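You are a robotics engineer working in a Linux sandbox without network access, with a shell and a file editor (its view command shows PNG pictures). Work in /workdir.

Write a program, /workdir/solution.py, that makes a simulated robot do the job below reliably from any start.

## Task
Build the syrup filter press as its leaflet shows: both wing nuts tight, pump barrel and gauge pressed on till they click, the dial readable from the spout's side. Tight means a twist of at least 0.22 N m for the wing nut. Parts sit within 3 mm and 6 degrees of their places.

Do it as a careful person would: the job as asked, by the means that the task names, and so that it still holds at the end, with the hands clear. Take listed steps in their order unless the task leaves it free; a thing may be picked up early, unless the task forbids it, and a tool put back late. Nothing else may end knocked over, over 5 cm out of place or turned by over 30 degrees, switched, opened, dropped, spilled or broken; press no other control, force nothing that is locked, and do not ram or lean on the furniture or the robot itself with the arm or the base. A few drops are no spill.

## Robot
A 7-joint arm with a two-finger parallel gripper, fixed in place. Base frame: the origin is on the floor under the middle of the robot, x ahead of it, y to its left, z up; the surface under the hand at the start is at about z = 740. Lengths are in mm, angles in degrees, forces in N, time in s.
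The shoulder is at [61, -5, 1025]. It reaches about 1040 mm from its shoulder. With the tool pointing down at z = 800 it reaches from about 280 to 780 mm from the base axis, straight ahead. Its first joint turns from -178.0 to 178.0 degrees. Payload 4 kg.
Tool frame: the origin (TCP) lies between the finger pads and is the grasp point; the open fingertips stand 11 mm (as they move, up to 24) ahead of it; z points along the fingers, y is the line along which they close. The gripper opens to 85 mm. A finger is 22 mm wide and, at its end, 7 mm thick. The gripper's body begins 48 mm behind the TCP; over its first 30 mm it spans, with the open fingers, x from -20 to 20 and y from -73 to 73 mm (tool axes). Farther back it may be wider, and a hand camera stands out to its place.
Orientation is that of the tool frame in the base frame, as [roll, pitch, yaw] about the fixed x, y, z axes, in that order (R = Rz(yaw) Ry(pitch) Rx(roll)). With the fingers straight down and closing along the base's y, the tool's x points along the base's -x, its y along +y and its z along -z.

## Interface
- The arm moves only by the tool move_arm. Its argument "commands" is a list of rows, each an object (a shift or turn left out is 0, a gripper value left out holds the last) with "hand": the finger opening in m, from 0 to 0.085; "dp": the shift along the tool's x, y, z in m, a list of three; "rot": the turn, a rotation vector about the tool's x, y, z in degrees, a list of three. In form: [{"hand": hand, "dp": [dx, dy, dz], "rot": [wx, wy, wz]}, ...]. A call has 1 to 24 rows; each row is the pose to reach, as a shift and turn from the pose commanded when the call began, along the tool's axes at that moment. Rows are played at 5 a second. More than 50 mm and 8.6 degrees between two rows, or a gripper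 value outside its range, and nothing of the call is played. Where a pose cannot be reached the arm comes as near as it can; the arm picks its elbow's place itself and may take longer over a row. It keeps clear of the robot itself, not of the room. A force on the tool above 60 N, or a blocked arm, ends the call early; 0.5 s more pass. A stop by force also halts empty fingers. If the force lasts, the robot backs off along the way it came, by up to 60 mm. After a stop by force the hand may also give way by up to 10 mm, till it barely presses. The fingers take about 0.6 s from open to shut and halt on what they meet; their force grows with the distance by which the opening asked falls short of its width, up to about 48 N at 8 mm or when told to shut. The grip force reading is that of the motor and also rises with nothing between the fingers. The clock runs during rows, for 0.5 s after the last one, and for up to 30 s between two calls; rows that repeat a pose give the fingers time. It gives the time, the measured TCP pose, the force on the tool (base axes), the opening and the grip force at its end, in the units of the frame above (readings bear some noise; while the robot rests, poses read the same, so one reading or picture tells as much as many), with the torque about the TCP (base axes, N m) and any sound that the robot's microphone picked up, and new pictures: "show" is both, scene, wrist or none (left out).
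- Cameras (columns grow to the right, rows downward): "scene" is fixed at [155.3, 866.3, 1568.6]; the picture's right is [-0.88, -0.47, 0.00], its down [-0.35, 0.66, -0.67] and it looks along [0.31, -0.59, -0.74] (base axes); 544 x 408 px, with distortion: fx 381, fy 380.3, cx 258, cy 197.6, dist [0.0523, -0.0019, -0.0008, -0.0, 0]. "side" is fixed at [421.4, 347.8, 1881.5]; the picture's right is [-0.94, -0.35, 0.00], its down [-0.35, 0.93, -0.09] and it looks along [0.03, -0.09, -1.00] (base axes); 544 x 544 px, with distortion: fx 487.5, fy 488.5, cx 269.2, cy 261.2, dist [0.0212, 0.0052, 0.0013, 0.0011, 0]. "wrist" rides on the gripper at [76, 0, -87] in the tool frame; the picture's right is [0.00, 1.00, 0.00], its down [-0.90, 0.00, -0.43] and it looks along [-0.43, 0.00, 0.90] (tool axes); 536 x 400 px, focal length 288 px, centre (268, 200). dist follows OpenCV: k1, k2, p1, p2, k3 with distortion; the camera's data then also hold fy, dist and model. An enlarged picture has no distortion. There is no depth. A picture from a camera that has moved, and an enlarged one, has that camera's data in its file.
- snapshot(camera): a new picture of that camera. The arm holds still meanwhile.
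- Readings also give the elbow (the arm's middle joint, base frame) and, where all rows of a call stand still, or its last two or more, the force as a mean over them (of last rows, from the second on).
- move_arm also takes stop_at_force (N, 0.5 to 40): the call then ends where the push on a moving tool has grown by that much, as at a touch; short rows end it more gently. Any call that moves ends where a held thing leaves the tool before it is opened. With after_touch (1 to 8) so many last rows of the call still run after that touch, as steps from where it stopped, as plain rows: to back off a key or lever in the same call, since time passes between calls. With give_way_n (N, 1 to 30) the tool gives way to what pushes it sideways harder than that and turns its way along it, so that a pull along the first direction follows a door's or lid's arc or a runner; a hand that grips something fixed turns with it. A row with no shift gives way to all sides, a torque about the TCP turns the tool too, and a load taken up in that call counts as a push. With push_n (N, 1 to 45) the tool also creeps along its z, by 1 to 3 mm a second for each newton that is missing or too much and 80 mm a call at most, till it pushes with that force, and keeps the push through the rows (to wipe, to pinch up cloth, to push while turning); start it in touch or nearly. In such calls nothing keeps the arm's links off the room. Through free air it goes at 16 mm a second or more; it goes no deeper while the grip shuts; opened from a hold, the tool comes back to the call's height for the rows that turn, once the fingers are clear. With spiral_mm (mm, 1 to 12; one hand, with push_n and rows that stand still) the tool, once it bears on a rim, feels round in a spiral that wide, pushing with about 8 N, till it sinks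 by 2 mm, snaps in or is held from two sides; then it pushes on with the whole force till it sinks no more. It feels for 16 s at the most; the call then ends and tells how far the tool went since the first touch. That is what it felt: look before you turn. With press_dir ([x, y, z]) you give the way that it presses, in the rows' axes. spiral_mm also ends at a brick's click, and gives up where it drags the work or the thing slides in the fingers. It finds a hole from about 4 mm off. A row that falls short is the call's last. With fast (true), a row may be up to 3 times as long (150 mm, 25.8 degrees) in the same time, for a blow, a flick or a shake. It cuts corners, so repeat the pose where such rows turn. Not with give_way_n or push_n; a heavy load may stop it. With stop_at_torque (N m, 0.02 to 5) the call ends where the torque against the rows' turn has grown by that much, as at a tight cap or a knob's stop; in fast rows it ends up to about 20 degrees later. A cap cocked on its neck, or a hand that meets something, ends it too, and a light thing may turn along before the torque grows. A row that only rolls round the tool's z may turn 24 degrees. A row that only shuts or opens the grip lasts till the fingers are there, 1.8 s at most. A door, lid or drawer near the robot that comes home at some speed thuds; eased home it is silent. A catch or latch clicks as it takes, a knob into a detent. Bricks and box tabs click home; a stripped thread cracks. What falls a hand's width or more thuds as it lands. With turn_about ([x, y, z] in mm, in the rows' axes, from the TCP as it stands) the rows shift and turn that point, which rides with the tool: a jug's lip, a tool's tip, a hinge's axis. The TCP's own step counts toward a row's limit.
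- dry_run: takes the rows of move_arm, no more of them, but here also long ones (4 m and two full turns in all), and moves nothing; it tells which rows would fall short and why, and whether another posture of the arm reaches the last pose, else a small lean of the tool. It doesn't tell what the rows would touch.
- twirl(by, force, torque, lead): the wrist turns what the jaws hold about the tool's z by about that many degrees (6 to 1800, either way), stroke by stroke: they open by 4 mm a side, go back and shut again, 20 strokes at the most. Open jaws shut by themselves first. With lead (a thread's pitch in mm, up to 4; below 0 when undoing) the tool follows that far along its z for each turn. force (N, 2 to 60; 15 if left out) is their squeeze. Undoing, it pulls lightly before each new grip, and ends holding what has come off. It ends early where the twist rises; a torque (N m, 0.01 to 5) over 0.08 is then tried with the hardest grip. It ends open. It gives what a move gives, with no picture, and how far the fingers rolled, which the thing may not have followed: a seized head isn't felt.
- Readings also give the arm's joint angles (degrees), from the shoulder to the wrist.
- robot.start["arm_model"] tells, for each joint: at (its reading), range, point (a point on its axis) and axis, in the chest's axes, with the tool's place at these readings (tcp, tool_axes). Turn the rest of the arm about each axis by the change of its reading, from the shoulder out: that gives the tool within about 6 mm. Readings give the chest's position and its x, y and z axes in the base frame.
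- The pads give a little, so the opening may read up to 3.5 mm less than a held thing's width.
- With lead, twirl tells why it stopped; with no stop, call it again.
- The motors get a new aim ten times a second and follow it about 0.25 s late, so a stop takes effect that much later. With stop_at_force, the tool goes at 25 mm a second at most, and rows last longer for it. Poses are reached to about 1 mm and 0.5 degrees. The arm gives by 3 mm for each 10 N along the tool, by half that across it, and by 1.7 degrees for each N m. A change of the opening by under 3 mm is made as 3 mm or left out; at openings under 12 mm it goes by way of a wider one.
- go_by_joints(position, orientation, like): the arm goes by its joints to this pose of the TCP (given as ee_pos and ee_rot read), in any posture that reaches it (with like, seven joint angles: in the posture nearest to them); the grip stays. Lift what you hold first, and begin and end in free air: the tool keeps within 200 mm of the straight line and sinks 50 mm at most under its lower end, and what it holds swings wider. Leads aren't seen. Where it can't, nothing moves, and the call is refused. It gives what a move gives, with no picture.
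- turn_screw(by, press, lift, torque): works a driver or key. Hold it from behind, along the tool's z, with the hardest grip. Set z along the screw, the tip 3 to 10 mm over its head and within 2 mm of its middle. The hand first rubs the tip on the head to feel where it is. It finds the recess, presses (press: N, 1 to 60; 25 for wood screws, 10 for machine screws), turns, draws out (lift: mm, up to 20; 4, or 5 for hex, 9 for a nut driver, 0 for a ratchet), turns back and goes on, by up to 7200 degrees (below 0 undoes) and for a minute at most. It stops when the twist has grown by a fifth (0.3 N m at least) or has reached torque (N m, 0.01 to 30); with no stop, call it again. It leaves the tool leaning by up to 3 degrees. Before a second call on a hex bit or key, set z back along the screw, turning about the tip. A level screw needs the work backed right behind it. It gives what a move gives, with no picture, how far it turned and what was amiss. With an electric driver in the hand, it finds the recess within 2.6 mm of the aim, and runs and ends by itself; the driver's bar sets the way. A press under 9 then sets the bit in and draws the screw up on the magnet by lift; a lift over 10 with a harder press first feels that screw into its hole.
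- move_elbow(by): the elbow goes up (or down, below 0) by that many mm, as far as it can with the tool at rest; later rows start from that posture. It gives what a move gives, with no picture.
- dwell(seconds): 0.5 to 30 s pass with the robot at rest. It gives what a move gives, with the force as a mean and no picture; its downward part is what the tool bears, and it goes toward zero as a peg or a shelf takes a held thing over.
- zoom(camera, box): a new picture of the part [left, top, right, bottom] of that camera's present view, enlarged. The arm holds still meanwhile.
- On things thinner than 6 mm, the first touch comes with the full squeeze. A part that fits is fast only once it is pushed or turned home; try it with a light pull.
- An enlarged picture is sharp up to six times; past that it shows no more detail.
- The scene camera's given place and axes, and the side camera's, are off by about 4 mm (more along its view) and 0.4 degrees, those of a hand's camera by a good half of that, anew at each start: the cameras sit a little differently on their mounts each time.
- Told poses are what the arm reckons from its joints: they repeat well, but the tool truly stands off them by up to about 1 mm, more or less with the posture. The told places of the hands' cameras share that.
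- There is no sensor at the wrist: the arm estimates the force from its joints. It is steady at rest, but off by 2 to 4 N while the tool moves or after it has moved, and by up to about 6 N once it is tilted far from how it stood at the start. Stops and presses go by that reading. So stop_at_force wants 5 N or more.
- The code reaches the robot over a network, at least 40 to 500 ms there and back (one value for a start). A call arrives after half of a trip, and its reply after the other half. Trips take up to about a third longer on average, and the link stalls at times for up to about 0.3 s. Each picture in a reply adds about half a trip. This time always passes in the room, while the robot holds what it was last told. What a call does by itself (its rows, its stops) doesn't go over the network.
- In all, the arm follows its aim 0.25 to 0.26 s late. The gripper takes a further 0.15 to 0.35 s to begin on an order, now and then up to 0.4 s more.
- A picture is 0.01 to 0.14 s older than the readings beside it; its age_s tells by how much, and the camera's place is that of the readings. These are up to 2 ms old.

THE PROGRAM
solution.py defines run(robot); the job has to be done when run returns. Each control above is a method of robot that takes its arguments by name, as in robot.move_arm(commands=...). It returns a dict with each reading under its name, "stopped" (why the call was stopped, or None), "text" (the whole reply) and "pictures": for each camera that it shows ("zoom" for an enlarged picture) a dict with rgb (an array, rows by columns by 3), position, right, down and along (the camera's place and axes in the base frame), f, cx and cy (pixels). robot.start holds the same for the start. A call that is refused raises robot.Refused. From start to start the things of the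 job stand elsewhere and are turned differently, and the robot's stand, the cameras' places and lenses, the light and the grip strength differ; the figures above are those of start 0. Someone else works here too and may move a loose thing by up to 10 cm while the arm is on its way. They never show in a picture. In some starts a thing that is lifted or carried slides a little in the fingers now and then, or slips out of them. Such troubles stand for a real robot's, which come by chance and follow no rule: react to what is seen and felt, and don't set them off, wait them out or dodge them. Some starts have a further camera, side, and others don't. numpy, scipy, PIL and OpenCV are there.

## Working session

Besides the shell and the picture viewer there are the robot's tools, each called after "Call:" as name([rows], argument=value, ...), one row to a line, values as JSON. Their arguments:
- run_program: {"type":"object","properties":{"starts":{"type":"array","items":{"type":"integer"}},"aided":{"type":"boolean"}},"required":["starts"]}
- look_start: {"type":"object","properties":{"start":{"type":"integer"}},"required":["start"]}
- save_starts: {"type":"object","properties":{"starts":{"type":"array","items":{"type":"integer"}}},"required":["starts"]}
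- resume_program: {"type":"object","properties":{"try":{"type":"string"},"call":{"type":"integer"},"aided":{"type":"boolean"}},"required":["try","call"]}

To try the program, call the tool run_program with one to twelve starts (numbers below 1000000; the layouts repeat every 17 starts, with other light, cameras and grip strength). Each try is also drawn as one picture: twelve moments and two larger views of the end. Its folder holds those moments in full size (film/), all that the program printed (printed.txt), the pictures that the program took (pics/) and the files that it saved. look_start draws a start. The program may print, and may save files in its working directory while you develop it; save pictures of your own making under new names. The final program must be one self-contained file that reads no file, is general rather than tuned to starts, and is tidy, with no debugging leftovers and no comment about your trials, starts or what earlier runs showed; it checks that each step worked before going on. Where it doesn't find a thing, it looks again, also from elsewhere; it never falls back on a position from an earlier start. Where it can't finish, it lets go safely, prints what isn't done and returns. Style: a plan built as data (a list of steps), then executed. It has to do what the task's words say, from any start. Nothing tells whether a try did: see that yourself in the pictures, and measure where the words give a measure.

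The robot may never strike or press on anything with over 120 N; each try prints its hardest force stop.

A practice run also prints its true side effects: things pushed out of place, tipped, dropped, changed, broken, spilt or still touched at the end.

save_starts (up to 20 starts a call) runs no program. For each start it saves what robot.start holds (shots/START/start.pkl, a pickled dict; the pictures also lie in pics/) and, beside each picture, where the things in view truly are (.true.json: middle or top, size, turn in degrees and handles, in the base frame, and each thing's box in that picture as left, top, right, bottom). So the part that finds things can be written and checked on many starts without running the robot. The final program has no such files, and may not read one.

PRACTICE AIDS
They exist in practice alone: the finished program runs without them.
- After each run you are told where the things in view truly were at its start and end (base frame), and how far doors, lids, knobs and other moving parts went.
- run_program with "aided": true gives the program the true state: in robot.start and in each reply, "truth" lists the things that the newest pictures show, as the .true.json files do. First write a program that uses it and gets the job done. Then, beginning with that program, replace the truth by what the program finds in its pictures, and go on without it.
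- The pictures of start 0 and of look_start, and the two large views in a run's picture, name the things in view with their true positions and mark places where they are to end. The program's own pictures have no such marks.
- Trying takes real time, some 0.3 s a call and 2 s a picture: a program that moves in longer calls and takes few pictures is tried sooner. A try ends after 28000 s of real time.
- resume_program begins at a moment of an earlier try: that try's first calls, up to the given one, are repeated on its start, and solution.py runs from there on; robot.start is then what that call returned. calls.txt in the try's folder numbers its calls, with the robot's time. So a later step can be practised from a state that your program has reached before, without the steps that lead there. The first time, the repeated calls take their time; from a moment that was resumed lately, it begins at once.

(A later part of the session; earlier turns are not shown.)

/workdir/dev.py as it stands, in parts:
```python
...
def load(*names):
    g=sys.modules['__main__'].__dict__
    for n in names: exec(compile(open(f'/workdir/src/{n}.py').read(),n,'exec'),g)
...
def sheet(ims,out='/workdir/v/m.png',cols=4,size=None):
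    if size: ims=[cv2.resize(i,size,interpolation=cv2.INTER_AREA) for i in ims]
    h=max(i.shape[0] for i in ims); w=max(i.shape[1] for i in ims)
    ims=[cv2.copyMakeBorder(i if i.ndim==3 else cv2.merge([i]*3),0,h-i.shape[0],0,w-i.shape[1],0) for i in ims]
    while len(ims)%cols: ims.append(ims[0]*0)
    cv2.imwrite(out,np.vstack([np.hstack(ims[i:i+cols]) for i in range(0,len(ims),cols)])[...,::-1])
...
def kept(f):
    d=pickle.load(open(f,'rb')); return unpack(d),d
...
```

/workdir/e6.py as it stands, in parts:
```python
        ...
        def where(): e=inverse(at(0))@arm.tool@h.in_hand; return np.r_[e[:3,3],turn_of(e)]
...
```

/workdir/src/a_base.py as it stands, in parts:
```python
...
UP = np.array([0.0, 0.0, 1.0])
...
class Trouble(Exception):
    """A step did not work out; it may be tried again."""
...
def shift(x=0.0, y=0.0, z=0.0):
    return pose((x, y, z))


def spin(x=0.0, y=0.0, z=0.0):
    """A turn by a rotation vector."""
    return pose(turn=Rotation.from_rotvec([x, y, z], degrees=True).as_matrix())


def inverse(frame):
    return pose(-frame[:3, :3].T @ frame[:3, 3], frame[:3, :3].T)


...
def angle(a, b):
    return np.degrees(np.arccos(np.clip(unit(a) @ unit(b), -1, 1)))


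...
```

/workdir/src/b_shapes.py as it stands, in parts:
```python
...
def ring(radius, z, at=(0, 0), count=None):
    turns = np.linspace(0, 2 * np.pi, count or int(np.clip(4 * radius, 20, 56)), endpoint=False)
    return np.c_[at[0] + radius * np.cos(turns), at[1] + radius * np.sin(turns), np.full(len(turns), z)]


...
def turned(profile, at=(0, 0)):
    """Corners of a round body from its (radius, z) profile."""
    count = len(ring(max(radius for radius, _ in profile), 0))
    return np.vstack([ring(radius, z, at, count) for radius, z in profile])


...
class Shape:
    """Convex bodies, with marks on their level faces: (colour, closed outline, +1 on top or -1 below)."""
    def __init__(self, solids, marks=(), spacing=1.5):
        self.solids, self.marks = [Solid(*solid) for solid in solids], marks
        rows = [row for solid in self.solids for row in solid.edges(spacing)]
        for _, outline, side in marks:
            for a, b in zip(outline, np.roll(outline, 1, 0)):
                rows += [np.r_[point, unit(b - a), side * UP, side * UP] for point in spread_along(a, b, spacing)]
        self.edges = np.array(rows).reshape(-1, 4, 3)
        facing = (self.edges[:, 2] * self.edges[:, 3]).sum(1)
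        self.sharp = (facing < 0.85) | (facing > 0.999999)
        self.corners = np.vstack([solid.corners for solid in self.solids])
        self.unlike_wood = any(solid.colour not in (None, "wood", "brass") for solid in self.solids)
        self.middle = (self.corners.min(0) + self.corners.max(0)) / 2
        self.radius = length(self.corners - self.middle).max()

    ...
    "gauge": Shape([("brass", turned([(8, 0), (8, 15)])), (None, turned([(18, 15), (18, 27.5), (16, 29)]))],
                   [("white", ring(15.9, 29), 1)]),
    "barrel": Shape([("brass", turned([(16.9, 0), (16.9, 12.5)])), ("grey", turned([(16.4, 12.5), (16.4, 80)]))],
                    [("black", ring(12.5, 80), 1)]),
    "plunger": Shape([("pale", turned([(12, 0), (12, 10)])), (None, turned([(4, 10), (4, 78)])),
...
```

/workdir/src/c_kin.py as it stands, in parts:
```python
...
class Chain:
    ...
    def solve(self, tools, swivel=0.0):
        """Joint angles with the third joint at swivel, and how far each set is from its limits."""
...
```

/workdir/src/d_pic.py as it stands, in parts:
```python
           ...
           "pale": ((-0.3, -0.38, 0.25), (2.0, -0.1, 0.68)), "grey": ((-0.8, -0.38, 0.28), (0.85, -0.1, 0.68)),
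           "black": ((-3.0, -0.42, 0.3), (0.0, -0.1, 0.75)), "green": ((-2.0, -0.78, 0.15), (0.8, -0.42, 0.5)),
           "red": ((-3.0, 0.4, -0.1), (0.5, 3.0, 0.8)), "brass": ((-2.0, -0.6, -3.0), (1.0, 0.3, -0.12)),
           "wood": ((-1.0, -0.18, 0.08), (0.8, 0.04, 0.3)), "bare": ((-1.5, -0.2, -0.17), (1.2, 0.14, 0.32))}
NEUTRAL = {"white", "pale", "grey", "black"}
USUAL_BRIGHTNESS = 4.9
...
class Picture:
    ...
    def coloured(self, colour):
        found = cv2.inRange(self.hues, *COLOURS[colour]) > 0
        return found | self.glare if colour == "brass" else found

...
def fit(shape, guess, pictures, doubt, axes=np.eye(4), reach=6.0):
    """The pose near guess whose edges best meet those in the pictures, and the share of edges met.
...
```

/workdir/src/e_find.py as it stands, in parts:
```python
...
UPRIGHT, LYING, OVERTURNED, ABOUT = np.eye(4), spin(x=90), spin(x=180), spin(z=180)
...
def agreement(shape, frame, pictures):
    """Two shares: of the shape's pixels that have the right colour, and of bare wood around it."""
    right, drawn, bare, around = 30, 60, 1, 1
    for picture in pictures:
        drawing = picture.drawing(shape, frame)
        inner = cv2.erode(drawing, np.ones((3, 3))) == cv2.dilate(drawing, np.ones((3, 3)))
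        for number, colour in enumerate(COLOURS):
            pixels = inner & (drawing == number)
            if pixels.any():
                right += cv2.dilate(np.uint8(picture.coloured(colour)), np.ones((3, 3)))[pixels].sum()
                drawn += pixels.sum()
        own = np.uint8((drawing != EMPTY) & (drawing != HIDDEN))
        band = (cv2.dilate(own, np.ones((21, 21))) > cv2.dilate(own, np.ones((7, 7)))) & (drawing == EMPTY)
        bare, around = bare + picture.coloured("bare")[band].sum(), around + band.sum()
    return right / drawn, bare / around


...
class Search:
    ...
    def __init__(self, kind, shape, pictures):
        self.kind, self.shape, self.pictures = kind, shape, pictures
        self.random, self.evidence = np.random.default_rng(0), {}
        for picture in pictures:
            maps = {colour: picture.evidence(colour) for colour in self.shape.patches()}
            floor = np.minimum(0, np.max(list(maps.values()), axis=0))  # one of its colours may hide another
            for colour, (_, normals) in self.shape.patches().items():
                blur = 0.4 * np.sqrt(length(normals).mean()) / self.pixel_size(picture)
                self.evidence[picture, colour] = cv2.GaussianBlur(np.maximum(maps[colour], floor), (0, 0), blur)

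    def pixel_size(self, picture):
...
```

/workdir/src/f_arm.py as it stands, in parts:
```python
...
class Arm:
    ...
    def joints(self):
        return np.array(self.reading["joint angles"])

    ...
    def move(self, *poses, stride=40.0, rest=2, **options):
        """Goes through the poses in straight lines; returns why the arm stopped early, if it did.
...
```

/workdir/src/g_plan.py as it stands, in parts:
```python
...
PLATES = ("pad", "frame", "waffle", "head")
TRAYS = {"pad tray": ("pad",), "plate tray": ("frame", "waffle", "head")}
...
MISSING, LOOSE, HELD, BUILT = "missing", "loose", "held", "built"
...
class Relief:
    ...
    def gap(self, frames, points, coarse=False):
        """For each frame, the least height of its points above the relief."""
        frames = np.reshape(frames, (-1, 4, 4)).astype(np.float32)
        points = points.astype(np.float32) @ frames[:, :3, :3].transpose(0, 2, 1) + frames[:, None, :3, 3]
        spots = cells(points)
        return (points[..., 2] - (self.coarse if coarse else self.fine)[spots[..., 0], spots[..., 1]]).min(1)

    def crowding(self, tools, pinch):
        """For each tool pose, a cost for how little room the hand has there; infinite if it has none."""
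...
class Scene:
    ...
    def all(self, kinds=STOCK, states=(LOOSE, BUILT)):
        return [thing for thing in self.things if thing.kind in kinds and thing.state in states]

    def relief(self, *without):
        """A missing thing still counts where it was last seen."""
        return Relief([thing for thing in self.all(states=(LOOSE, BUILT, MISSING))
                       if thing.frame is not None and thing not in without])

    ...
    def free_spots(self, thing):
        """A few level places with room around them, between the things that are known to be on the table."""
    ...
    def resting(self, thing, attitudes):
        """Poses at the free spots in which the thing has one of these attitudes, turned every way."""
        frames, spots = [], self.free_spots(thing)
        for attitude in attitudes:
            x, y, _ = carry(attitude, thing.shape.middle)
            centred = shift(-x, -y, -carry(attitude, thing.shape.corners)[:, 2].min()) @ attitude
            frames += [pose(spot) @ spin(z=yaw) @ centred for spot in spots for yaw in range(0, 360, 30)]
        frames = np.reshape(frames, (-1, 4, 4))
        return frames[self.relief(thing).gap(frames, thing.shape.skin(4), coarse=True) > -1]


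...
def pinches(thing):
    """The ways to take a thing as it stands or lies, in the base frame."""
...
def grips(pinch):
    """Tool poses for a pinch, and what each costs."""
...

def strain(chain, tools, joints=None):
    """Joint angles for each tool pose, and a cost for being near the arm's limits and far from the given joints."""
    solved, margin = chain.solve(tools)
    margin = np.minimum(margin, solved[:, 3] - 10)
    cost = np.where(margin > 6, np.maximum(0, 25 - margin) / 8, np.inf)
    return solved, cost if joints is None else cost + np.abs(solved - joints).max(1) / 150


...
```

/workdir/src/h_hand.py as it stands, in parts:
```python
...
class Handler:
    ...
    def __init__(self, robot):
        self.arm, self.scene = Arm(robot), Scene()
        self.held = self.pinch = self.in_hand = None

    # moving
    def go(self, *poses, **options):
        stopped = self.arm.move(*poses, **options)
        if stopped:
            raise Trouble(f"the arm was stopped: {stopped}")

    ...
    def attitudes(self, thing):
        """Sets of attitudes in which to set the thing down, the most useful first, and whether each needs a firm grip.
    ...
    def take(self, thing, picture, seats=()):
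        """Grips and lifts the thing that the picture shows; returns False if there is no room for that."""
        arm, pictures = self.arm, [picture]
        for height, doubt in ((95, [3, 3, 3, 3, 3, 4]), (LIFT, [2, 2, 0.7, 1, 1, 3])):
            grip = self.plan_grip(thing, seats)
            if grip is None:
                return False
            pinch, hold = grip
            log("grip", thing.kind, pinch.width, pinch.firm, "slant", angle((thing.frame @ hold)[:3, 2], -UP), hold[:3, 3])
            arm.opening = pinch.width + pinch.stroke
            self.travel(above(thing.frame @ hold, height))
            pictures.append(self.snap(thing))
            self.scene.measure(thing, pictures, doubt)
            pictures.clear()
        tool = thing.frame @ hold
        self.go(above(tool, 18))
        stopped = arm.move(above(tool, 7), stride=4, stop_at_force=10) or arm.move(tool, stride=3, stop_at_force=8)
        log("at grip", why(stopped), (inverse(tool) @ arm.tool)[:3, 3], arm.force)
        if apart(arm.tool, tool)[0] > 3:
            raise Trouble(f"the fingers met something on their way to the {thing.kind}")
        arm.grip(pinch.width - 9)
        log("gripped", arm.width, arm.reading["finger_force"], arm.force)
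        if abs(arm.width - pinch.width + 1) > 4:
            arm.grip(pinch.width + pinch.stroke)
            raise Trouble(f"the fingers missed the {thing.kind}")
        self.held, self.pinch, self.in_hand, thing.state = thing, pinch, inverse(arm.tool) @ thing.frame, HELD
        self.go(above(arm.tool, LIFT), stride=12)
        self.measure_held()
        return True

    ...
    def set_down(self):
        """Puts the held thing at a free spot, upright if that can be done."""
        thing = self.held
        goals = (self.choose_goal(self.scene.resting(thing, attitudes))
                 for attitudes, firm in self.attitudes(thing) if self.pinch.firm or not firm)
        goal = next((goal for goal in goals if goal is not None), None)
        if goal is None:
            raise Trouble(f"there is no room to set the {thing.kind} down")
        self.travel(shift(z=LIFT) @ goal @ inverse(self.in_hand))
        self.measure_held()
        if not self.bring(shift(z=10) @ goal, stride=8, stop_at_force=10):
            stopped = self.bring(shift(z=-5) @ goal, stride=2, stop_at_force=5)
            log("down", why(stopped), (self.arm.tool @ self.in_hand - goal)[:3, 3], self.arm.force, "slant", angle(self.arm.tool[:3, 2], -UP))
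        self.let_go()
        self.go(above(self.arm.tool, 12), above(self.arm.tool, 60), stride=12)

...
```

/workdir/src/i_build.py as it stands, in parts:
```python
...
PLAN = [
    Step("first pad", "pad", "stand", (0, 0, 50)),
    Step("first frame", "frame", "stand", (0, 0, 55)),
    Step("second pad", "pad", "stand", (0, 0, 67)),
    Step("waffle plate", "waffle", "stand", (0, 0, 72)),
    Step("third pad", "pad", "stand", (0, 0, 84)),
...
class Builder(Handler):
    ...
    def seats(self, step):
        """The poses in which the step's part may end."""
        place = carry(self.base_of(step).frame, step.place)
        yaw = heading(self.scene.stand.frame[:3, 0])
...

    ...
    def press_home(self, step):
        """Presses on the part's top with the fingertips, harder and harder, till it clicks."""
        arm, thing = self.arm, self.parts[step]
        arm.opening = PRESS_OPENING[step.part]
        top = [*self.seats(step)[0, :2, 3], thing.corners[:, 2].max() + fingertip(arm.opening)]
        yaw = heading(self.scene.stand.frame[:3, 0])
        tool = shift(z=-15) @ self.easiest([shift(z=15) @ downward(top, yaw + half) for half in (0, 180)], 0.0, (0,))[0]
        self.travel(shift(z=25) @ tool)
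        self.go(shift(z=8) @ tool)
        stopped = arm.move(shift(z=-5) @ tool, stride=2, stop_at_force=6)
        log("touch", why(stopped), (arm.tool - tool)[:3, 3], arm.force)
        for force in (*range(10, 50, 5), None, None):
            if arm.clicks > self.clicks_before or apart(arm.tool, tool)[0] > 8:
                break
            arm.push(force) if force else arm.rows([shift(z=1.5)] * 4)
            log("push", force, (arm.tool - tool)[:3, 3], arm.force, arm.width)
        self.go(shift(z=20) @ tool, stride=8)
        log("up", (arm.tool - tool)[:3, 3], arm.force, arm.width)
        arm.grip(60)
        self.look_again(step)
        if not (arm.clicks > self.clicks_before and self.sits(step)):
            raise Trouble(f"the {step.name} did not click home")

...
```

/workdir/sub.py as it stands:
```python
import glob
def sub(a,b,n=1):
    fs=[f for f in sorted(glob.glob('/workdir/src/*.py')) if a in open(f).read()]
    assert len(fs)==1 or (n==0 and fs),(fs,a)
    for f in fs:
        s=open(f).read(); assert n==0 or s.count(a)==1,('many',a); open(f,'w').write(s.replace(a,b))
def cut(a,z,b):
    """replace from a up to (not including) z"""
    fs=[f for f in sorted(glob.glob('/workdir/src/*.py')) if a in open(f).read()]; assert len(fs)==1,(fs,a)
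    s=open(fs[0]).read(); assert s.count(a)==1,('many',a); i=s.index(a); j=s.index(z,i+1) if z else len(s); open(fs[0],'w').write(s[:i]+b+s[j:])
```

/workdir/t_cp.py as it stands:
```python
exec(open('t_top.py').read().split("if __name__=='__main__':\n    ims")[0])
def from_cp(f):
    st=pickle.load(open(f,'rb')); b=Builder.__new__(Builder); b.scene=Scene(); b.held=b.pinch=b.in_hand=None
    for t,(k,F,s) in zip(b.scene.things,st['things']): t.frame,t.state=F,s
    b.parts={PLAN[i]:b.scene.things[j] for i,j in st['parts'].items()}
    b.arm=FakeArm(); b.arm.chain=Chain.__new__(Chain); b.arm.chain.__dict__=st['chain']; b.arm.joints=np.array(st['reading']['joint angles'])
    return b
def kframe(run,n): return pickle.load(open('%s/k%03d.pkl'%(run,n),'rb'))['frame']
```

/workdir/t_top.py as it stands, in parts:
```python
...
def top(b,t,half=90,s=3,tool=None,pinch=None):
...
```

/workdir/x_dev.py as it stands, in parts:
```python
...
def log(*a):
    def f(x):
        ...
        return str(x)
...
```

```bash
cd /workdir; export OMP_NUM_THREADS=1; cat > /tmp/a.py <<'E'
exec(open('t_cp.py').read())
r='runs/017_start22'; b=from_cp(r+'/cp_7.pkl'); step=PLAN[7]
t=b.scene.all(('head',))[0]; t.frame=kframe(r,68); seats=b.seats(step); R=b.scene.relief(t)
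p=pinches(t)[0]; tools,costs=grips(p); ends=seats[0]@inverse(t.frame)@tools
for T,E in zip(tools[::4],ends[::4]):
    j,c=strain(b.arm.chain,T); j2,c2=strain(b.arm.chain,E)
    print('%3.0f'%angle(T[:3,2],-UP),R.crowding(T[None],p),c,j[0].round(),'|',R.crowding(shift(z=9)@E[None],p),c2,j2[0].round())
print(b.scene.free_spots(t),len(b.scene.resting(t,[UPRIGHT])))
sheet([top(b,b.scene.stand,380,1)],cols=1)
E
python3 /tmp/a.py
```

```text
  0 [0.] [1.86] [  26.   42.    0.  103.    0.   35. -165.] | [0.] [0.] [52. 37.  0. 91. -0. 53. -8.]
 10 [0.] [0.8] [  24.   38.    0.  114.   -9.   19. -154.] | [0.] [0.] [51. 43.  0. 78. -1. 68. -7.]
 10 [0.] [2.32] [  27.   47.    0.   92.    3.   51. -169.] | [0.] [0.] [ 53.  31.   0. 102.   3.  37. -12.]
 20 [0.] [2.3] [ 21.  37.   0. 124. -88.   7. -73.] | [0.] [0.] [50. 51.  0. 65. -2. 84. -6.]
 20 [0.] [inf] [  28.   53.    0.   80.    5.   67. -170.] | [0.] [0.65] [ 54.  28.   0. 113.  11.  20. -20.]
 30 [0.] [1.59] [  18.   39.    0.  133. -150.   23.   -8.] | [0.] [0.97] [ 50.  60.   0.  51.  -3. 100.  -6.]
 30 [0.] [inf] [  29.   60.    0.   67.    6.   82. -171.] | [0.] [2.35] [ 56.  27.   0. 123.  82.   6. -92.]
 35 [0.] [2.09] [  16.   42.    0.  137. -154.   33.   -1.] | [1.] [2.02] [ 50.  65.   0.  42.  -4. 108.  -6.]
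 40 [0.] [inf] [  30.   69.    0.   53.    7.   97. -171.] | [1.] [2.21] [  58.   28.    0.  133.  155.   22. -168.]
  0 [0.] [0.] [ 26.  42.   0. 103.   0.  35.  15.] | [0.] [inf] [ 52.  37.   0.  91.  -0.  53. 172.]
 10 [0.] [0.] [27. 47.  0. 92.  3. 51. 11.] | [0.] [2.31] [ 53.  31.   0. 102.   3.  37. 168.]
 10 [0.] [0.8] [ 24.  38.   0. 114.  -9.  19.  26.] | [0.] [inf] [ 51.  43.   0.  78.  -1.  68. 173.]
 20 [0.] [0.] [28. 53.  0. 80.  5. 67. 10.] | [0.] [1.21] [ 54.  28.   0. 113.  11.  20. 160.]
 20 [0.] [2.31] [ 21.  37.   0. 124. -88.   7. 107.] | [0.] [inf] [ 50.  51.   0.  65.  -2.  84. 174.]
 30 [1.16] [0.] [29. 60.  0. 67.  6. 82.  9.] | [0.] [2.35] [ 56.  27.   0. 123.  82.   6.  88.]
 30 [0.] [inf] [  18.   39.    0.  133. -150.   23.  172.] | [0.] [inf] [ 50.  60.   0.  51.  -3. 100. 174.]
 35 [inf] [0.] [30. 65.  0. 60.  6. 90.  9.] | [1.] [1.63] [ 57.  27.   0. 128. 141.  12.  28.]
 40 [0.] [inf] [  14.   45.    0.  140. -156.   45. -176.] | [1.] [inf] [ 49.  70.   0.  32.  -4. 117. 173.]
[array([638., 369., 740.]), array([161.  , 686.  , 745.29]), array([262., 757., 740.])] 2
```

View /workdir/v/m.png

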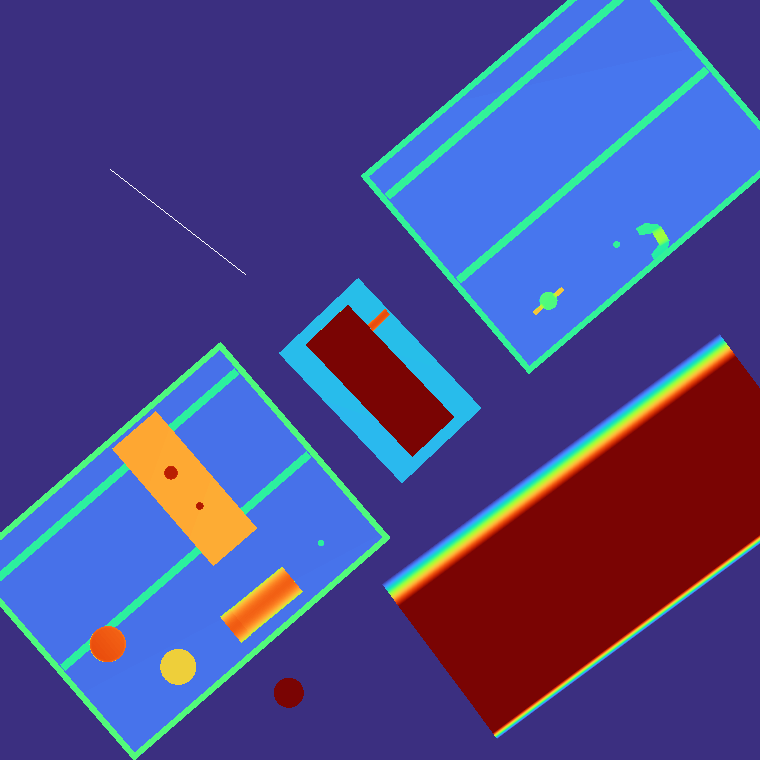

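```bash
cd /workdir; export OMP_NUM_THREADS=1; python3 - <<'E'
from sub import *
sub('''def strain(chain, tools, joints=None):
    """Joint angles for each tool pose, and a cost for being near the arm's limits and far from the given joints."""
    solved, margin = chain.solve(tools)
    margin = np.minimum(margin, solved[:, 3] - 10)
    cost = np.where(margin > 6, np.maximum(0, 25 - margin) / 8, np.inf)
''','''def strain(chain, tools, joints=None):
    """Joint angles for each tool pose, and a cost for being near the arm's limits and far from the given joints."""
    solved, margin = chain.solve(tools)
    margin = np.minimum(margin, solved[:, 3] - 10)
    cost = np.where(margin > 1.5, np.maximum(0, 25 - margin) / 8 + 2 * np.maximum(0, 9 - margin), np.inf)
''')
sub('''        frames = np.reshape(frames, (-1, 4, 4))
        return frames[self.relief(thing).gap''','''        if thing.kind in PLATES and attitudes[0] is UPRIGHT:
            frames += [tray.frame @ shift(x, -38, 18) @ spin(z=turn)
                       for tray in self.all(TRAYS) for x in range(-120, 121, 40) for turn in (90, -90)]
        frames = np.reshape(frames, (-1, 4, 4))
        return frames[self.relief(thing).gap''')
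sub('''"""Poses at the free spots in which the thing has one of these attitudes, turned every way."""''','''"""Poses in which the thing has one of these attitudes: at the free spots, or for a plate on a tray's rails."""''')
sub('''        goal = next((goal for goal in goals if goal is not None), None)
        if goal is None:
            raise Trouble(f"there is no room to set the {thing.kind} down")
''','''        goal = next((goal for goal in goals if goal is not None), self.origin)
''')
sub('''"""Puts the held thing at a free spot, upright if that can be done."""''','''"""Puts the held thing at a free spot, upright if that can be done, or else back where it came from."""''')
sub('''        self.held = self.pinch = self.in_hand = None
''','''        self.held = self.pinch = self.in_hand = self.origin = None
''')
sub('''        self.held, self.pinch, self.in_hand, thing.state = thing, pinch, inverse(arm.tool) @ thing.frame, HELD
''','''        self.held, self.pinch, self.origin = thing, pinch, thing.frame
        self.in_hand, thing.state = inverse(arm.tool) @ thing.frame, HELD
''')
sub('''        self.go(shift(z=20) @ tool, stride=8)
        log("up"''','''        for _ in range(2):  # the first move does little more than take the push off
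            arm.move(shift(z=20) @ tool, stride=8)
        log("up"''')
# colours
sub('''                   [("white", ring(15.9, 29), 1)]),''','''                   [("dial", ring(15.9, 29), 1)]),''')
sub('''("grey", turned([(16.4, 12.5), (16.4, 80)]))],
                    [("black", ring(12.5, 80), 1)]),''','''("steel", turned([(16.4, 12.5), (16.4, 80)]))],
                    [("grey", ring(14.2, 80), 1), ("black", ring(12.5, 80), 1), (None, ring(7, 0), -1)]),''')
sub('''(None, "wood", "brass")''','''(None, "wood", "brass", "steel")''')
sub('''           "black": ((-3.0, -0.42''','''           "dial": ((-0.8, -0.38, 0.32), (2.0, -0.12, 0.68)), "steel": ((-1.0, -0.38, 0.26), (2.0, -0.08, 0.68)),
           "black": ((-3.0, -0.42''')
sub('''NEUTRAL = {"white", "pale", "grey", "black"}''','''LIGHT = {"white", "pale", "grey", "dial"}
NEUTRAL = LIGHT | {"steel", "black"}''')
sub('''                right += cv2.dilate(np.uint8(picture.coloured(colour)), np.ones((3, 3)))[pixels].sum()
''','''                credit = np.float32(picture.coloured(colour))
                if colour in LIGHT:  # it may lie in a shadow or catch the light
                    credit = np.maximum(credit, 0.65 * picture.coloured("steel"))
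                elif colour == "steel":  # an upright side mirrors the table
                    credit = np.maximum(credit, 0.9 * abs(frame[2, 2]))
                right += cv2.dilate(credit, np.ones((3, 3)))[pixels].sum()
''')
sub('''                self.evidence[picture, colour] = cv2.GaussianBlur(np.maximum(maps[colour], floor), (0, 0), blur)
''','''                evidence = np.maximum(maps[colour], floor)
                if colour == "steel":  # it may mirror any colour
                    evidence = np.maximum(evidence, -0.15)
                self.evidence[picture, colour] = cv2.GaussianBlur(evidence, (0, 0), blur)
''')
E
cat > /tmp/b.py <<'E'
from dev import *
load('a_base','b_shapes','c_kin','d_pic','e_find','g_plan')
K=[kept('runs/%s/k%03d.pkl'%(r,n)) for r,ns in (('017_start23',(157,158,160)),('017_start27',(222,225,227,231,233)),('017_start30',(132,135,136,138,141))) for n in ns]
def mk(rb=16.9,hb=12.5,r=16.4,bev=0,marks=((14.2,80),(12.5,80)),line=None):
    m=[("grey", ring(marks[0][0],marks[0][1]), 1), ("black", ring(*marks[1]), 1)]
    prof=[(r,hb),(r,80)] if not bev else [(r,hb),(r,80-bev),(r-bev,80)]
    return Shape([("brass", turned([(rb, 0), (rb, hb)])), ("steel", turned(prof))],m)
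for name,S in dict(base=mk(),r166=mk(r=16.7,rb=17.1),r16=mk(r=16.1,rb=16.6),bev=mk(bev=.8),m13=mk(marks=((14.2,80),(12.9,80))),m12=mk(marks=((14.2,80),(12.1,80))),g15=mk(marks=((15,80),(12.5,80))),g138=mk(marks=((13.7,80),(12.5,80))),g16=mk(marks=((16.4,80),(12.5,80))),h12=mk(hb=12),h13=mk(hb=13)).items():
    e=[fit(S,d['frame'],[p],[1,1,1,1,1,1])[1] for p,d in K]; print(name,np.round(e,2),'%.3f'%np.mean(e))
E
cp /tmp/b.py t_b.py; python3 t_b.py
```

```text
base [0.59 0.62 0.66 0.74 0.63 0.69 0.56 0.69 0.6  0.52 0.6  0.54 0.58] 0.615
r166 [0.62 0.68 0.68 0.76 0.75 0.7  0.53 0.67 0.68 0.59 0.6  0.55 0.59] 0.646
r16 [0.53 0.48 0.57 0.65 0.62 0.59 0.5  0.61 0.55 0.48 0.58 0.5  0.51] 0.552
bev [0.57 0.6  0.61 0.75 0.67 0.71 0.53 0.61 0.58 0.52 0.57 0.53 0.53] 0.599
m13 [0.57 0.6  0.6  0.74 0.63 0.69 0.53 0.69 0.6  0.53 0.6  0.52 0.55] 0.604
m12 [0.59 0.63 0.64 0.74 0.63 0.69 0.56 0.7  0.59 0.57 0.61 0.55 0.58] 0.620
g15 [0.6  0.63 0.61 0.74 0.63 0.69 0.54 0.67 0.6  0.51 0.63 0.55 0.52] 0.609
g138 [0.6  0.64 0.67 0.74 0.63 0.69 0.55 0.61 0.6  0.52 0.59 0.55 0.57] 0.613
g16 [0.68 0.72 0.75 0.74 0.63 0.69 0.56 0.72 0.59 0.59 0.67 0.65 0.66] 0.665
h12 [0.58 0.62 0.66 0.65 0.58 0.64 0.54 0.69 0.57 0.51 0.59 0.54 0.58] 0.595
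h13 [0.59 0.63 0.67 0.77 0.62 0.69 0.57 0.68 0.61 0.53 0.6  0.54 0.58] 0.620
```

```bash
cd /workdir && ls && wc -l src/*.py && cat build.sh && cat t_b.py
```

```text
blob.py
blob_.py
build.sh
cal.pkl
dev.py
e1.py
e2.py
e3.py
e4.py
e5.py
e6.py
fits.pkl
kin0.py
kv.py
lg.sh
lib0.py
mont.py
pics
prof.py
runs
shots
solution.py
src
src_old1
src_old2
start0
sub.py
t1.py
t_b.py
t_c.py
t_cal.py
t_close.py
t_col.py
t_col2.py
t_cp.py
t_d.py
t_dbg.py
t_dbg2.py
t_dbg3.py
t_find.py
t_fit.py
t_k.py
t_m.py
t_near.py
t_plan.py
t_shape.py
t_sum.py
t_top.py
t_view.py
tab.py
v
x_dev.py
   96 src/a_base.py
  240 src/b_shapes.py
   58 src/c_kin.py
  178 src/d_pic.py
  194 src/e_find.py
  115 src/f_arm.py
  337 src/g_plan.py
  267 src/h_hand.py
  287 src/i_build.py
 1772 total
#!/bin/bash
# usage: build.sh [extra files]
cd /workdir; cat src/*.py "$@" > solution.py; python3 -c "import ast;ast.parse(open('solution.py').read())"
from dev import *
load('a_base','b_shapes','c_kin','d_pic','e_find','g_plan')
K=[kept('runs/%s/k%03d.pkl'%(r,n)) for r,ns in (('017_start23',(157,158,160)),('017_start27',(222,225,227,231,233)),('017_start30',(132,135,136,138,141))) for n in ns]
def mk(rb=16.9,hb=12.5,r=16.4,bev=0,marks=((14.2,80),(12.5,80)),line=None):
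    m=[("grey", ring(marks[0][0],marks[0][1]), 1), ("black", ring(*marks[1]), 1)]
    prof=[(r,hb),(r,80)] if not bev else [(r,hb),(r,80-bev),(r-bev,80)]
    return Shape([("brass", turned([(rb, 0), (rb, hb)])), ("steel", turned(prof))],m)
for name,S in dict(base=mk(),r166=mk(r=16.7,rb=17.1),r16=mk(r=16.1,rb=16.6),bev=mk(bev=.8),m13=mk(marks=((14.2,80),(12.9,80))),m12=mk(marks=((14.2,80),(12.1,80))),g15=mk(marks=((15,80),(12.5,80))),g138=mk(marks=((13.7,80),(12.5,80))),g16=mk(marks=((16.4,80),(12.5,80))),h12=mk(hb=12),h13=mk(hb=13)).items():
    e=[fit(S,d['frame'],[p],[1,1,1,1,1,1])[1] for p,d in K]; print(name,np.round(e,2),'%.3f'%np.mean(e))
```

```bash
cd /workdir && cat src/a_base.py src/b_shapes.py
```

```text
"""Builds the syrup filter press: finds the parts with the hand camera, then works through PLAN."""
from dataclasses import dataclass
from functools import cache

import cv2
import numpy as np
from scipy.spatial import ConvexHull, KDTree
from scipy.spatial.transform import Rotation

# Lengths are in mm and angles in degrees. A pose is a 4 x 4 matrix in the base frame.

UP = np.array([0.0, 0.0, 1.0])
TABLE = 740.0


class Trouble(Exception):
    """A step did not work out; it may be tried again."""


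# ---------------------------------------------------------------- poses

def pose(place=(0, 0, 0), turn=None):
    result = np.eye(4)
    result[:3, 3] = place
    if turn is not None:
        result[:3, :3] = turn
    return result


def shift(x=0.0, y=0.0, z=0.0):
    return pose((x, y, z))


def spin(x=0.0, y=0.0, z=0.0):
    """A turn by a rotation vector."""
    return pose(turn=Rotation.from_rotvec([x, y, z], degrees=True).as_matrix())


def inverse(frame):
    return pose(-frame[:3, :3].T @ frame[:3, 3], frame[:3, :3].T)


def carry(frame, points):
    return np.asarray(points, float) @ frame[:3, :3].T + frame[:3, 3]


def turn_of(frame):
    return Rotation.from_matrix(frame[:3, :3]).as_rotvec(degrees=True)


def heading(vector):
    return np.degrees(np.arctan2(vector[1], vector[0]))


def angle(a, b):
    return np.degrees(np.arccos(np.clip(unit(a) @ unit(b), -1, 1)))


def wrap(degrees):
    return (degrees + 180) % 360 - 180


def length(vector):
    return np.sqrt(np.einsum("...i,...i", vector, vector))


def unit(vector):
    return np.asarray(vector, float) / np.maximum(length(vector), 1e-9)[..., None]


def between(a, b, share):
    """The pose at that share of the way from a to b."""
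    turn = spin(*share * turn_of(inverse(a) @ b))
    return pose(a[:3, 3] + share * (b[:3, 3] - a[:3, 3]), (a @ turn)[:3, :3])


def apart(a, b):
    """The distance and the angle between two poses."""
    return length((a - b)[:3, 3]), length(turn_of(inverse(a) @ b))


def levelled(frame):
    return pose(frame[:3, 3]) @ spin(z=heading(frame[:3, 0]))


def downward(place, yaw, lean=0.0):
    """A tool pose with the camera's side toward yaw; a lean above 0 raises that side."""
    return pose(place) @ spin(z=yaw) @ spin(y=-lean) @ spin(x=180)


MAP_CORNER, MAP_SIZE = np.array([-300, -800]), (1400, 1900)


def cells(points):
    """Where points lie in a map of the table with one cell for each square millimetre."""
    return np.clip(np.rint(points[..., :2]).astype(np.int32) - MAP_CORNER, 0, np.array(MAP_SIZE) - 1)


# ---------------------------------------------------------------- shapes

def ring(radius, z, at=(0, 0), count=None):
    turns = np.linspace(0, 2 * np.pi, count or int(np.clip(4 * radius, 20, 56)), endpoint=False)
    return np.c_[at[0] + radius * np.cos(turns), at[1] + radius * np.sin(turns), np.full(len(turns), z)]


def block(xs, ys, zs):
    return np.array([(x, y, z) for x in xs for y in ys for z in zs], float)


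def turned(profile, at=(0, 0)):
    """Corners of a round body from its (radius, z) profile."""
    count = len(ring(max(radius for radius, _ in profile), 0))
    return np.vstack([ring(radius, z, at, count) for radius, z in profile])


def spread_along(a, b, spacing):
    count = max(1, round(length(b - a) / spacing))
    return a + (np.arange(count)[:, None] + 0.5) / count * (b - a)


class Solid:
    """A convex body of one colour."""

    def __init__(self, colour, corners):
        self.colour, self.corners = colour, np.asarray(corners, float)
        self.hull = ConvexHull(self.corners)
        self.planes = np.unique(self.hull.equations.round(4), axis=0)
        self.hull_points = np.vstack([self.corners, self.scatter(int(self.hull.area / 1000) + 1)[0]])

    def edges(self, spacing):
        """Rows of: a point on an edge, the edge's direction, and the normals of its two faces."""
        normals = self.hull.equations[:, :3]
        for face, (corners, neighbours) in enumerate(zip(self.hull.simplices, self.hull.neighbors)):
            for opposite, other in enumerate(neighbours):
                if other > face and normals[face] @ normals[other] < 0.99999:
                    a, b = self.corners[np.delete(corners, opposite)]
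                    for point in spread_along(a, b, spacing):
                        yield np.r_[point, unit(b - a), normals[face], normals[other]]

    def skin(self, spacing):
        """Points all over the surface."""
        found = []
        for a, b, c in self.corners[self.hull.simplices]:
            count = int(max(length(b - a), length(c - a), length(c - b)) / spacing) + 1
            u, v = np.mgrid[:count + 1, :count + 1].reshape(2, -1, 1) / count
            found.append((a + u * (b - a) + v * (c - a))[(u + v)[:, 0] < 1.001])
        found = np.vstack(found)
        return found[np.unique(np.round(found / spacing * 1.5), axis=0, return_index=True)[1]]

    def scatter(self, count):
        """Evenly scattered points on the surface, and their normals."""
        a, b, c = self.corners[self.hull.simplices.T]
        areas = np.cumsum(length(np.cross(b - a, c - a)))
        faces = np.searchsorted(areas, (np.arange(count) + 0.5) / count * areas[-1])
        u, v = (np.arange(count) * np.array([[0.7549], [0.5698]]) % 1)[..., None]
        points = a[faces] + np.sqrt(u) * ((1 - v) * (b - a)[faces] + v * (c - a)[faces])
        return points, self.hull.equations[faces, :3]

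    def hides(self, eye, points, slack):
        """Which of the points lie behind this body (grown by slack) as seen from the eye."""
        start = self.planes[:, :3] @ eye + self.planes[:, 3] - slack
        rate = (points - eye) @ self.planes[:, :3].T + 1e-9
        crossing = -start / rate
        enter = np.where(rate < 0, crossing, 0).max(1)
        return enter < np.where(rate > 0, crossing, 1).min(1).clip(max=1)

    def tops(self, frame, places):
        """The height of this body's top over each place, or 0 beside it."""
        planes = self.planes @ inverse(frame)
        rise = planes[:, 2] + 1e-7
        levels = -(places @ planes[:, :2].T + planes[:, 3]) / rise
        top = levels[..., rise > 0].min(-1)
        return np.where(top >= levels[..., rise < 0].max(-1), top, 0)


class Shape:
    """Convex bodies, with marks on their level faces: (colour, closed outline, +1 on top or -1 below)."""

    def __init__(self, solids, marks=(), spacing=1.5):
        self.solids, self.marks = [Solid(*solid) for solid in solids], marks
        rows = [row for solid in self.solids for row in solid.edges(spacing)]
        for _, outline, side in marks:
            for a, b in zip(outline, np.roll(outline, 1, 0)):
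                rows += [np.r_[point, unit(b - a), side * UP, side * UP] for point in spread_along(a, b, spacing)]
        self.edges = np.array(rows).reshape(-1, 4, 3)
        facing = (self.edges[:, 2] * self.edges[:, 3]).sum(1)
        self.sharp = (facing < 0.85) | (facing > 0.999999)
        self.corners = np.vstack([solid.corners for solid in self.solids])
        self.unlike_wood = any(solid.colour not in (None, "wood", "brass", "steel") for solid in self.solids)
        self.middle = (self.corners.min(0) + self.corners.max(0)) / 2
        self.radius = length(self.corners - self.middle).max()

    @cache
    def skin(self, spacing):
        return np.vstack([solid.skin(spacing) for solid in self.solids])

    @cache
    def patches(self):
        """For each colour: points on the faces of that colour, and their normals scaled by the area around them."""
        found, total = {}, sum(solid.hull.area for solid in self.solids)
        for solid in self.solids:
            count = int(60 + (400 + self.radius ** 2 / 25) * solid.hull.area / total)
            points, normals = solid.scatter(count)
            colours = np.full(count, solid.colour)
            for colour, outline, side in self.marks:
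                rim = ConvexHull(outline[:, :2]).equations
                inside = (points[:, :2] @ rim[:, :2].T + rim[:, 2]).max(1) < 0
                colours = np.where(inside & (np.abs(points[:, 2] - outline[0, 2]) < 0.01), colour, colours)
            for point, normal, colour in zip(points, normals, colours):
                if colour and not self.hides(point + 0.6 * normal, point[None] + 0.5 * normal, 0)[0]:
                    found.setdefault(str(colour), []).append([point, normal * solid.hull.area / count])
        return {colour: np.float32(rows).transpose(1, 0, 2) for colour, rows in found.items()}

    def hides(self, eye, points, slack):
        return np.any([solid.hides(eye, points, slack) for solid in self.solids], axis=0)

    def outline(self, eye):
        """Points and directions of the edges that show from the eye, and how plainly: creases less than outlines."""
        points, directions = self.edges[:, 0], self.edges[:, 1]
        faces = np.einsum("nij,nj->ni", self.edges[:, 2:], unit(eye - points))
        shown = (faces.max(1) > 0) & (self.sharp | (faces.min(1) <= 0))
        shown[shown] = ~self.hides(eye, points[shown], -0.15)
        crease = (faces.min(1) > 0) & (np.abs(faces[:, 0] - faces[:, 1]) > 1e-6)
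        return points[shown], directions[shown], np.where(crease, 0.4, 1.0)[shown]


def joined(members):
    """One shape from several, each given with its frame."""
    return Shape([(solid.colour, carry(frame, solid.corners)) for shape, frame in members for solid in shape.solids],
                 [(colour, carry(frame, outline), side) for shape, frame in members for colour, outline, side in shape.marks],
                 spacing=2.5)


# Each part's frame has its origin under its middle and z up, as it sits in the finished press.
# The stand's x points to the spout's end, and the spout is on its -y side.
ROD_X, ROD_TOP, BLOCK_TOP = 66.0, 138.0, 50.0
GAUGE_X, PUMP_X = 23.0, -21.0
PLATE_WIDTH = 58.0
NEEDLE = 225.0  # where the gauge's needle points when the dial reads from -y
THICKNESS = {"pad": 5.0, "frame": 12.0, "waffle": 12.0, "head": 15.0}


def plate(kind, colour, solids=(), window=None):
    top = THICKNESS[kind]
    marks = []
    for z, side in ((top, 1), (0, -1)):
        marks += [(None, ring(5, z, (x, 0)), side) for x in (-ROD_X, ROD_X)]
        if window:
            marks.append((None, block(*window, [z])[[0, 1, 3, 2]], side))
    return Shape([(colour, block((-77.5, 77.5), (-29, 29), (0, top))), *solids], marks, 2.5)


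def wing(side):
    profile = [(7, 1), (11.5, 2), (19, 12.1), (19, 23), (11.2, 23), (6.5, 11)]
    return [(side * x, y, z) for x, z in profile for y in (-2.25, 2.25)]


def tent_half(foot):
    """One half of the leaflet, which stands like a tent."""
    return [(x, y + layer, z) for x in (-210, 210) for y, z in ((foot, 0), (56, 265)) for layer in (-0.5, 0.5)]


def tray(depth, posts):
    """A tray with two rails across it, and posts given as (radius, top, x)."""
    walls = [block((-170, 170), (side * 124, side * 130), (0, depth)) for side in (-1, 1)]
    walls += [block((side * 164, side * 170), (-130, 130), (0, depth)) for side in (-1, 1)]
    rails = [block((-163, 163), (y - 4, y + 4), (6, 18)) for y in (-97, 13)]
    posts = [turned([(radius, 6), (radius, top)], (x, 88)) for radius, top, x in posts]
    return Shape([("wood", corners) for corners in [block((-169, 169), (-129, 129), (0, 6)), *walls, *rails, *posts]],
                 spacing=5.0)


SHAPES = {
    "pad tray": tray(18, [(3.5, 18, 19), (3.5, 18, 109)]),
    "plate tray": tray(20, [(3.5, 18, -114), (18, 31, 75)]),
    "leaflet": Shape([("paper", tent_half(-96)), (None, tent_half(96))], spacing=5.0),
    "stand": Shape([("green", block((-89.7, 89.7), (-54.8, 54.8), (0, 10))),
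                    ("green", block((-77.5, 77.5), (-28.5, 28.5), (10, BLOCK_TOP))),
                    *[(None, turned([(4, BLOCK_TOP), (4, ROD_TOP - 1.5), (3, ROD_TOP)], (x, 0))) for x in (-ROD_X, ROD_X)],
                    ("brass", carry(shift(45, 0, 35) @ spin(x=90), turned([(4, 29), (4, 53)])))], spacing=2.5),
    "pad": plate("pad", "white"),
    "frame": plate("frame", "grey", window=((-49, 49), (-20, 20))),
    "waffle": plate("waffle", "black"),
    "head": plate("head", "green", [("brass", turned([(3.85, 15), (3.85, 25.5), (2.8, 27.3)], (GAUGE_X, 0))),
                                    ("brass", turned([(6.85, 15), (6.85, 24.6), (5.55, 26.4)], (PUMP_X, 0)))]),
    "nut": Shape([("brass", turned([(9, 0), (9, 11)])), ("brass", wing(1)), ("brass", wing(-1))],
                 [(None, ring(4.4, 11), 1), (None, ring(4.4, 0), -1)], 1.0),
    "gauge": Shape([("brass", turned([(8, 0), (8, 15)])), (None, turned([(18, 15), (18, 27.5), (16, 29)]))],
                   [("dial", ring(15.9, 29), 1)]),
    "barrel": Shape([("brass", turned([(16.9, 0), (16.9, 12.5)])), ("steel", turned([(16.4, 12.5), (16.4, 80)]))],
                    [("grey", ring(14.2, 80), 1), ("black", ring(12.5, 80), 1), (None, ring(7, 0), -1)]),
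    "plunger": Shape([("pale", turned([(12, 0), (12, 10)])), (None, turned([(4, 10), (4, 78)])),
                      ("pale", turned([(12, 51), (12, 61)])),
                      ("red", turned([(10, 77), (15, 83), (15, 98), (10, 104)]))]),
}


def fingertip(width):
    """How far the fingertips stand ahead of the TCP at this opening."""
    return np.sqrt(57 ** 2 - (width / 2 - 6) ** 2) - 32.7


def finger_pair(width, profile, layer):
    """Two mirrored bodies from an (x, z) profile at the fingertip, between two distances from the gripping face."""
    return [(None, [(end * x, side * (width / 2 + y), fingertip(width) + z)
                    for x, z in profile for end in (-1, 1) for y in layer]) for side in (-1, 1)]


def pad_profile(margin=0.0):
    turns = np.radians(np.linspace(0, 90, 7))
    return [(11 + margin, -37.5), *zip(6 + margin + 5 * np.cos(turns), 5 * np.sin(turns) - 5)]


def finger_pads(width):
    """The two finger pads, rubber and backing, in the tool frame."""
    return Shape(finger_pair(width, pad_profile(), (0, 1.5)) + finger_pair(width, pad_profile(), (1.5, 6.6)), spacing=1.0)


@cache
def fingers(width, stroke=0.0, margin=0.0):
    """The room that the fingers need to close to this width from stroke further out, with a margin sideways."""
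    return Shape(finger_pair(width, pad_profile(margin), (0, stroke / 2 + 7 + margin))
                 + finger_pair(width, [(8 + margin, -38), (8 + margin, -7)], (0, stroke / 2 + 14 + margin)), spacing=50)


@cache
def hand(width, near=False):
    """Behind the fingers: their links and the gripper's body, and unless near is set, the camera and the wrist."""
    half, tip = width / 2, fingertip(width)
    links = [(half, tip - 38), (half + 15, tip - 33), (half + 32, tip - 45), (64 + width / 8.5, tip - 82),
             (64 + width / 8.5, -100), (10, -100), (10, -70)]
    bodies = [[(x, side * y, z) for x in (-19.5, 19.5) for y, z in links] for side in (-1, 1)]
    bodies += [block((-20, 20), (-45, 45), (-100, -48)), turned([(38, -135), (38, -97)]),
               block((-57, -20), (-20, 20), (-114, -77)), block((63, 101), (-15, 15), (-135, -75)),
               block((0, 80), (-47, 47), (-162, -133)), turned([(46, -360), (46, -135)])]
    return Shape([(None, corners) for corners in (bodies[:3] if near else bodies)], spacing=50)
```

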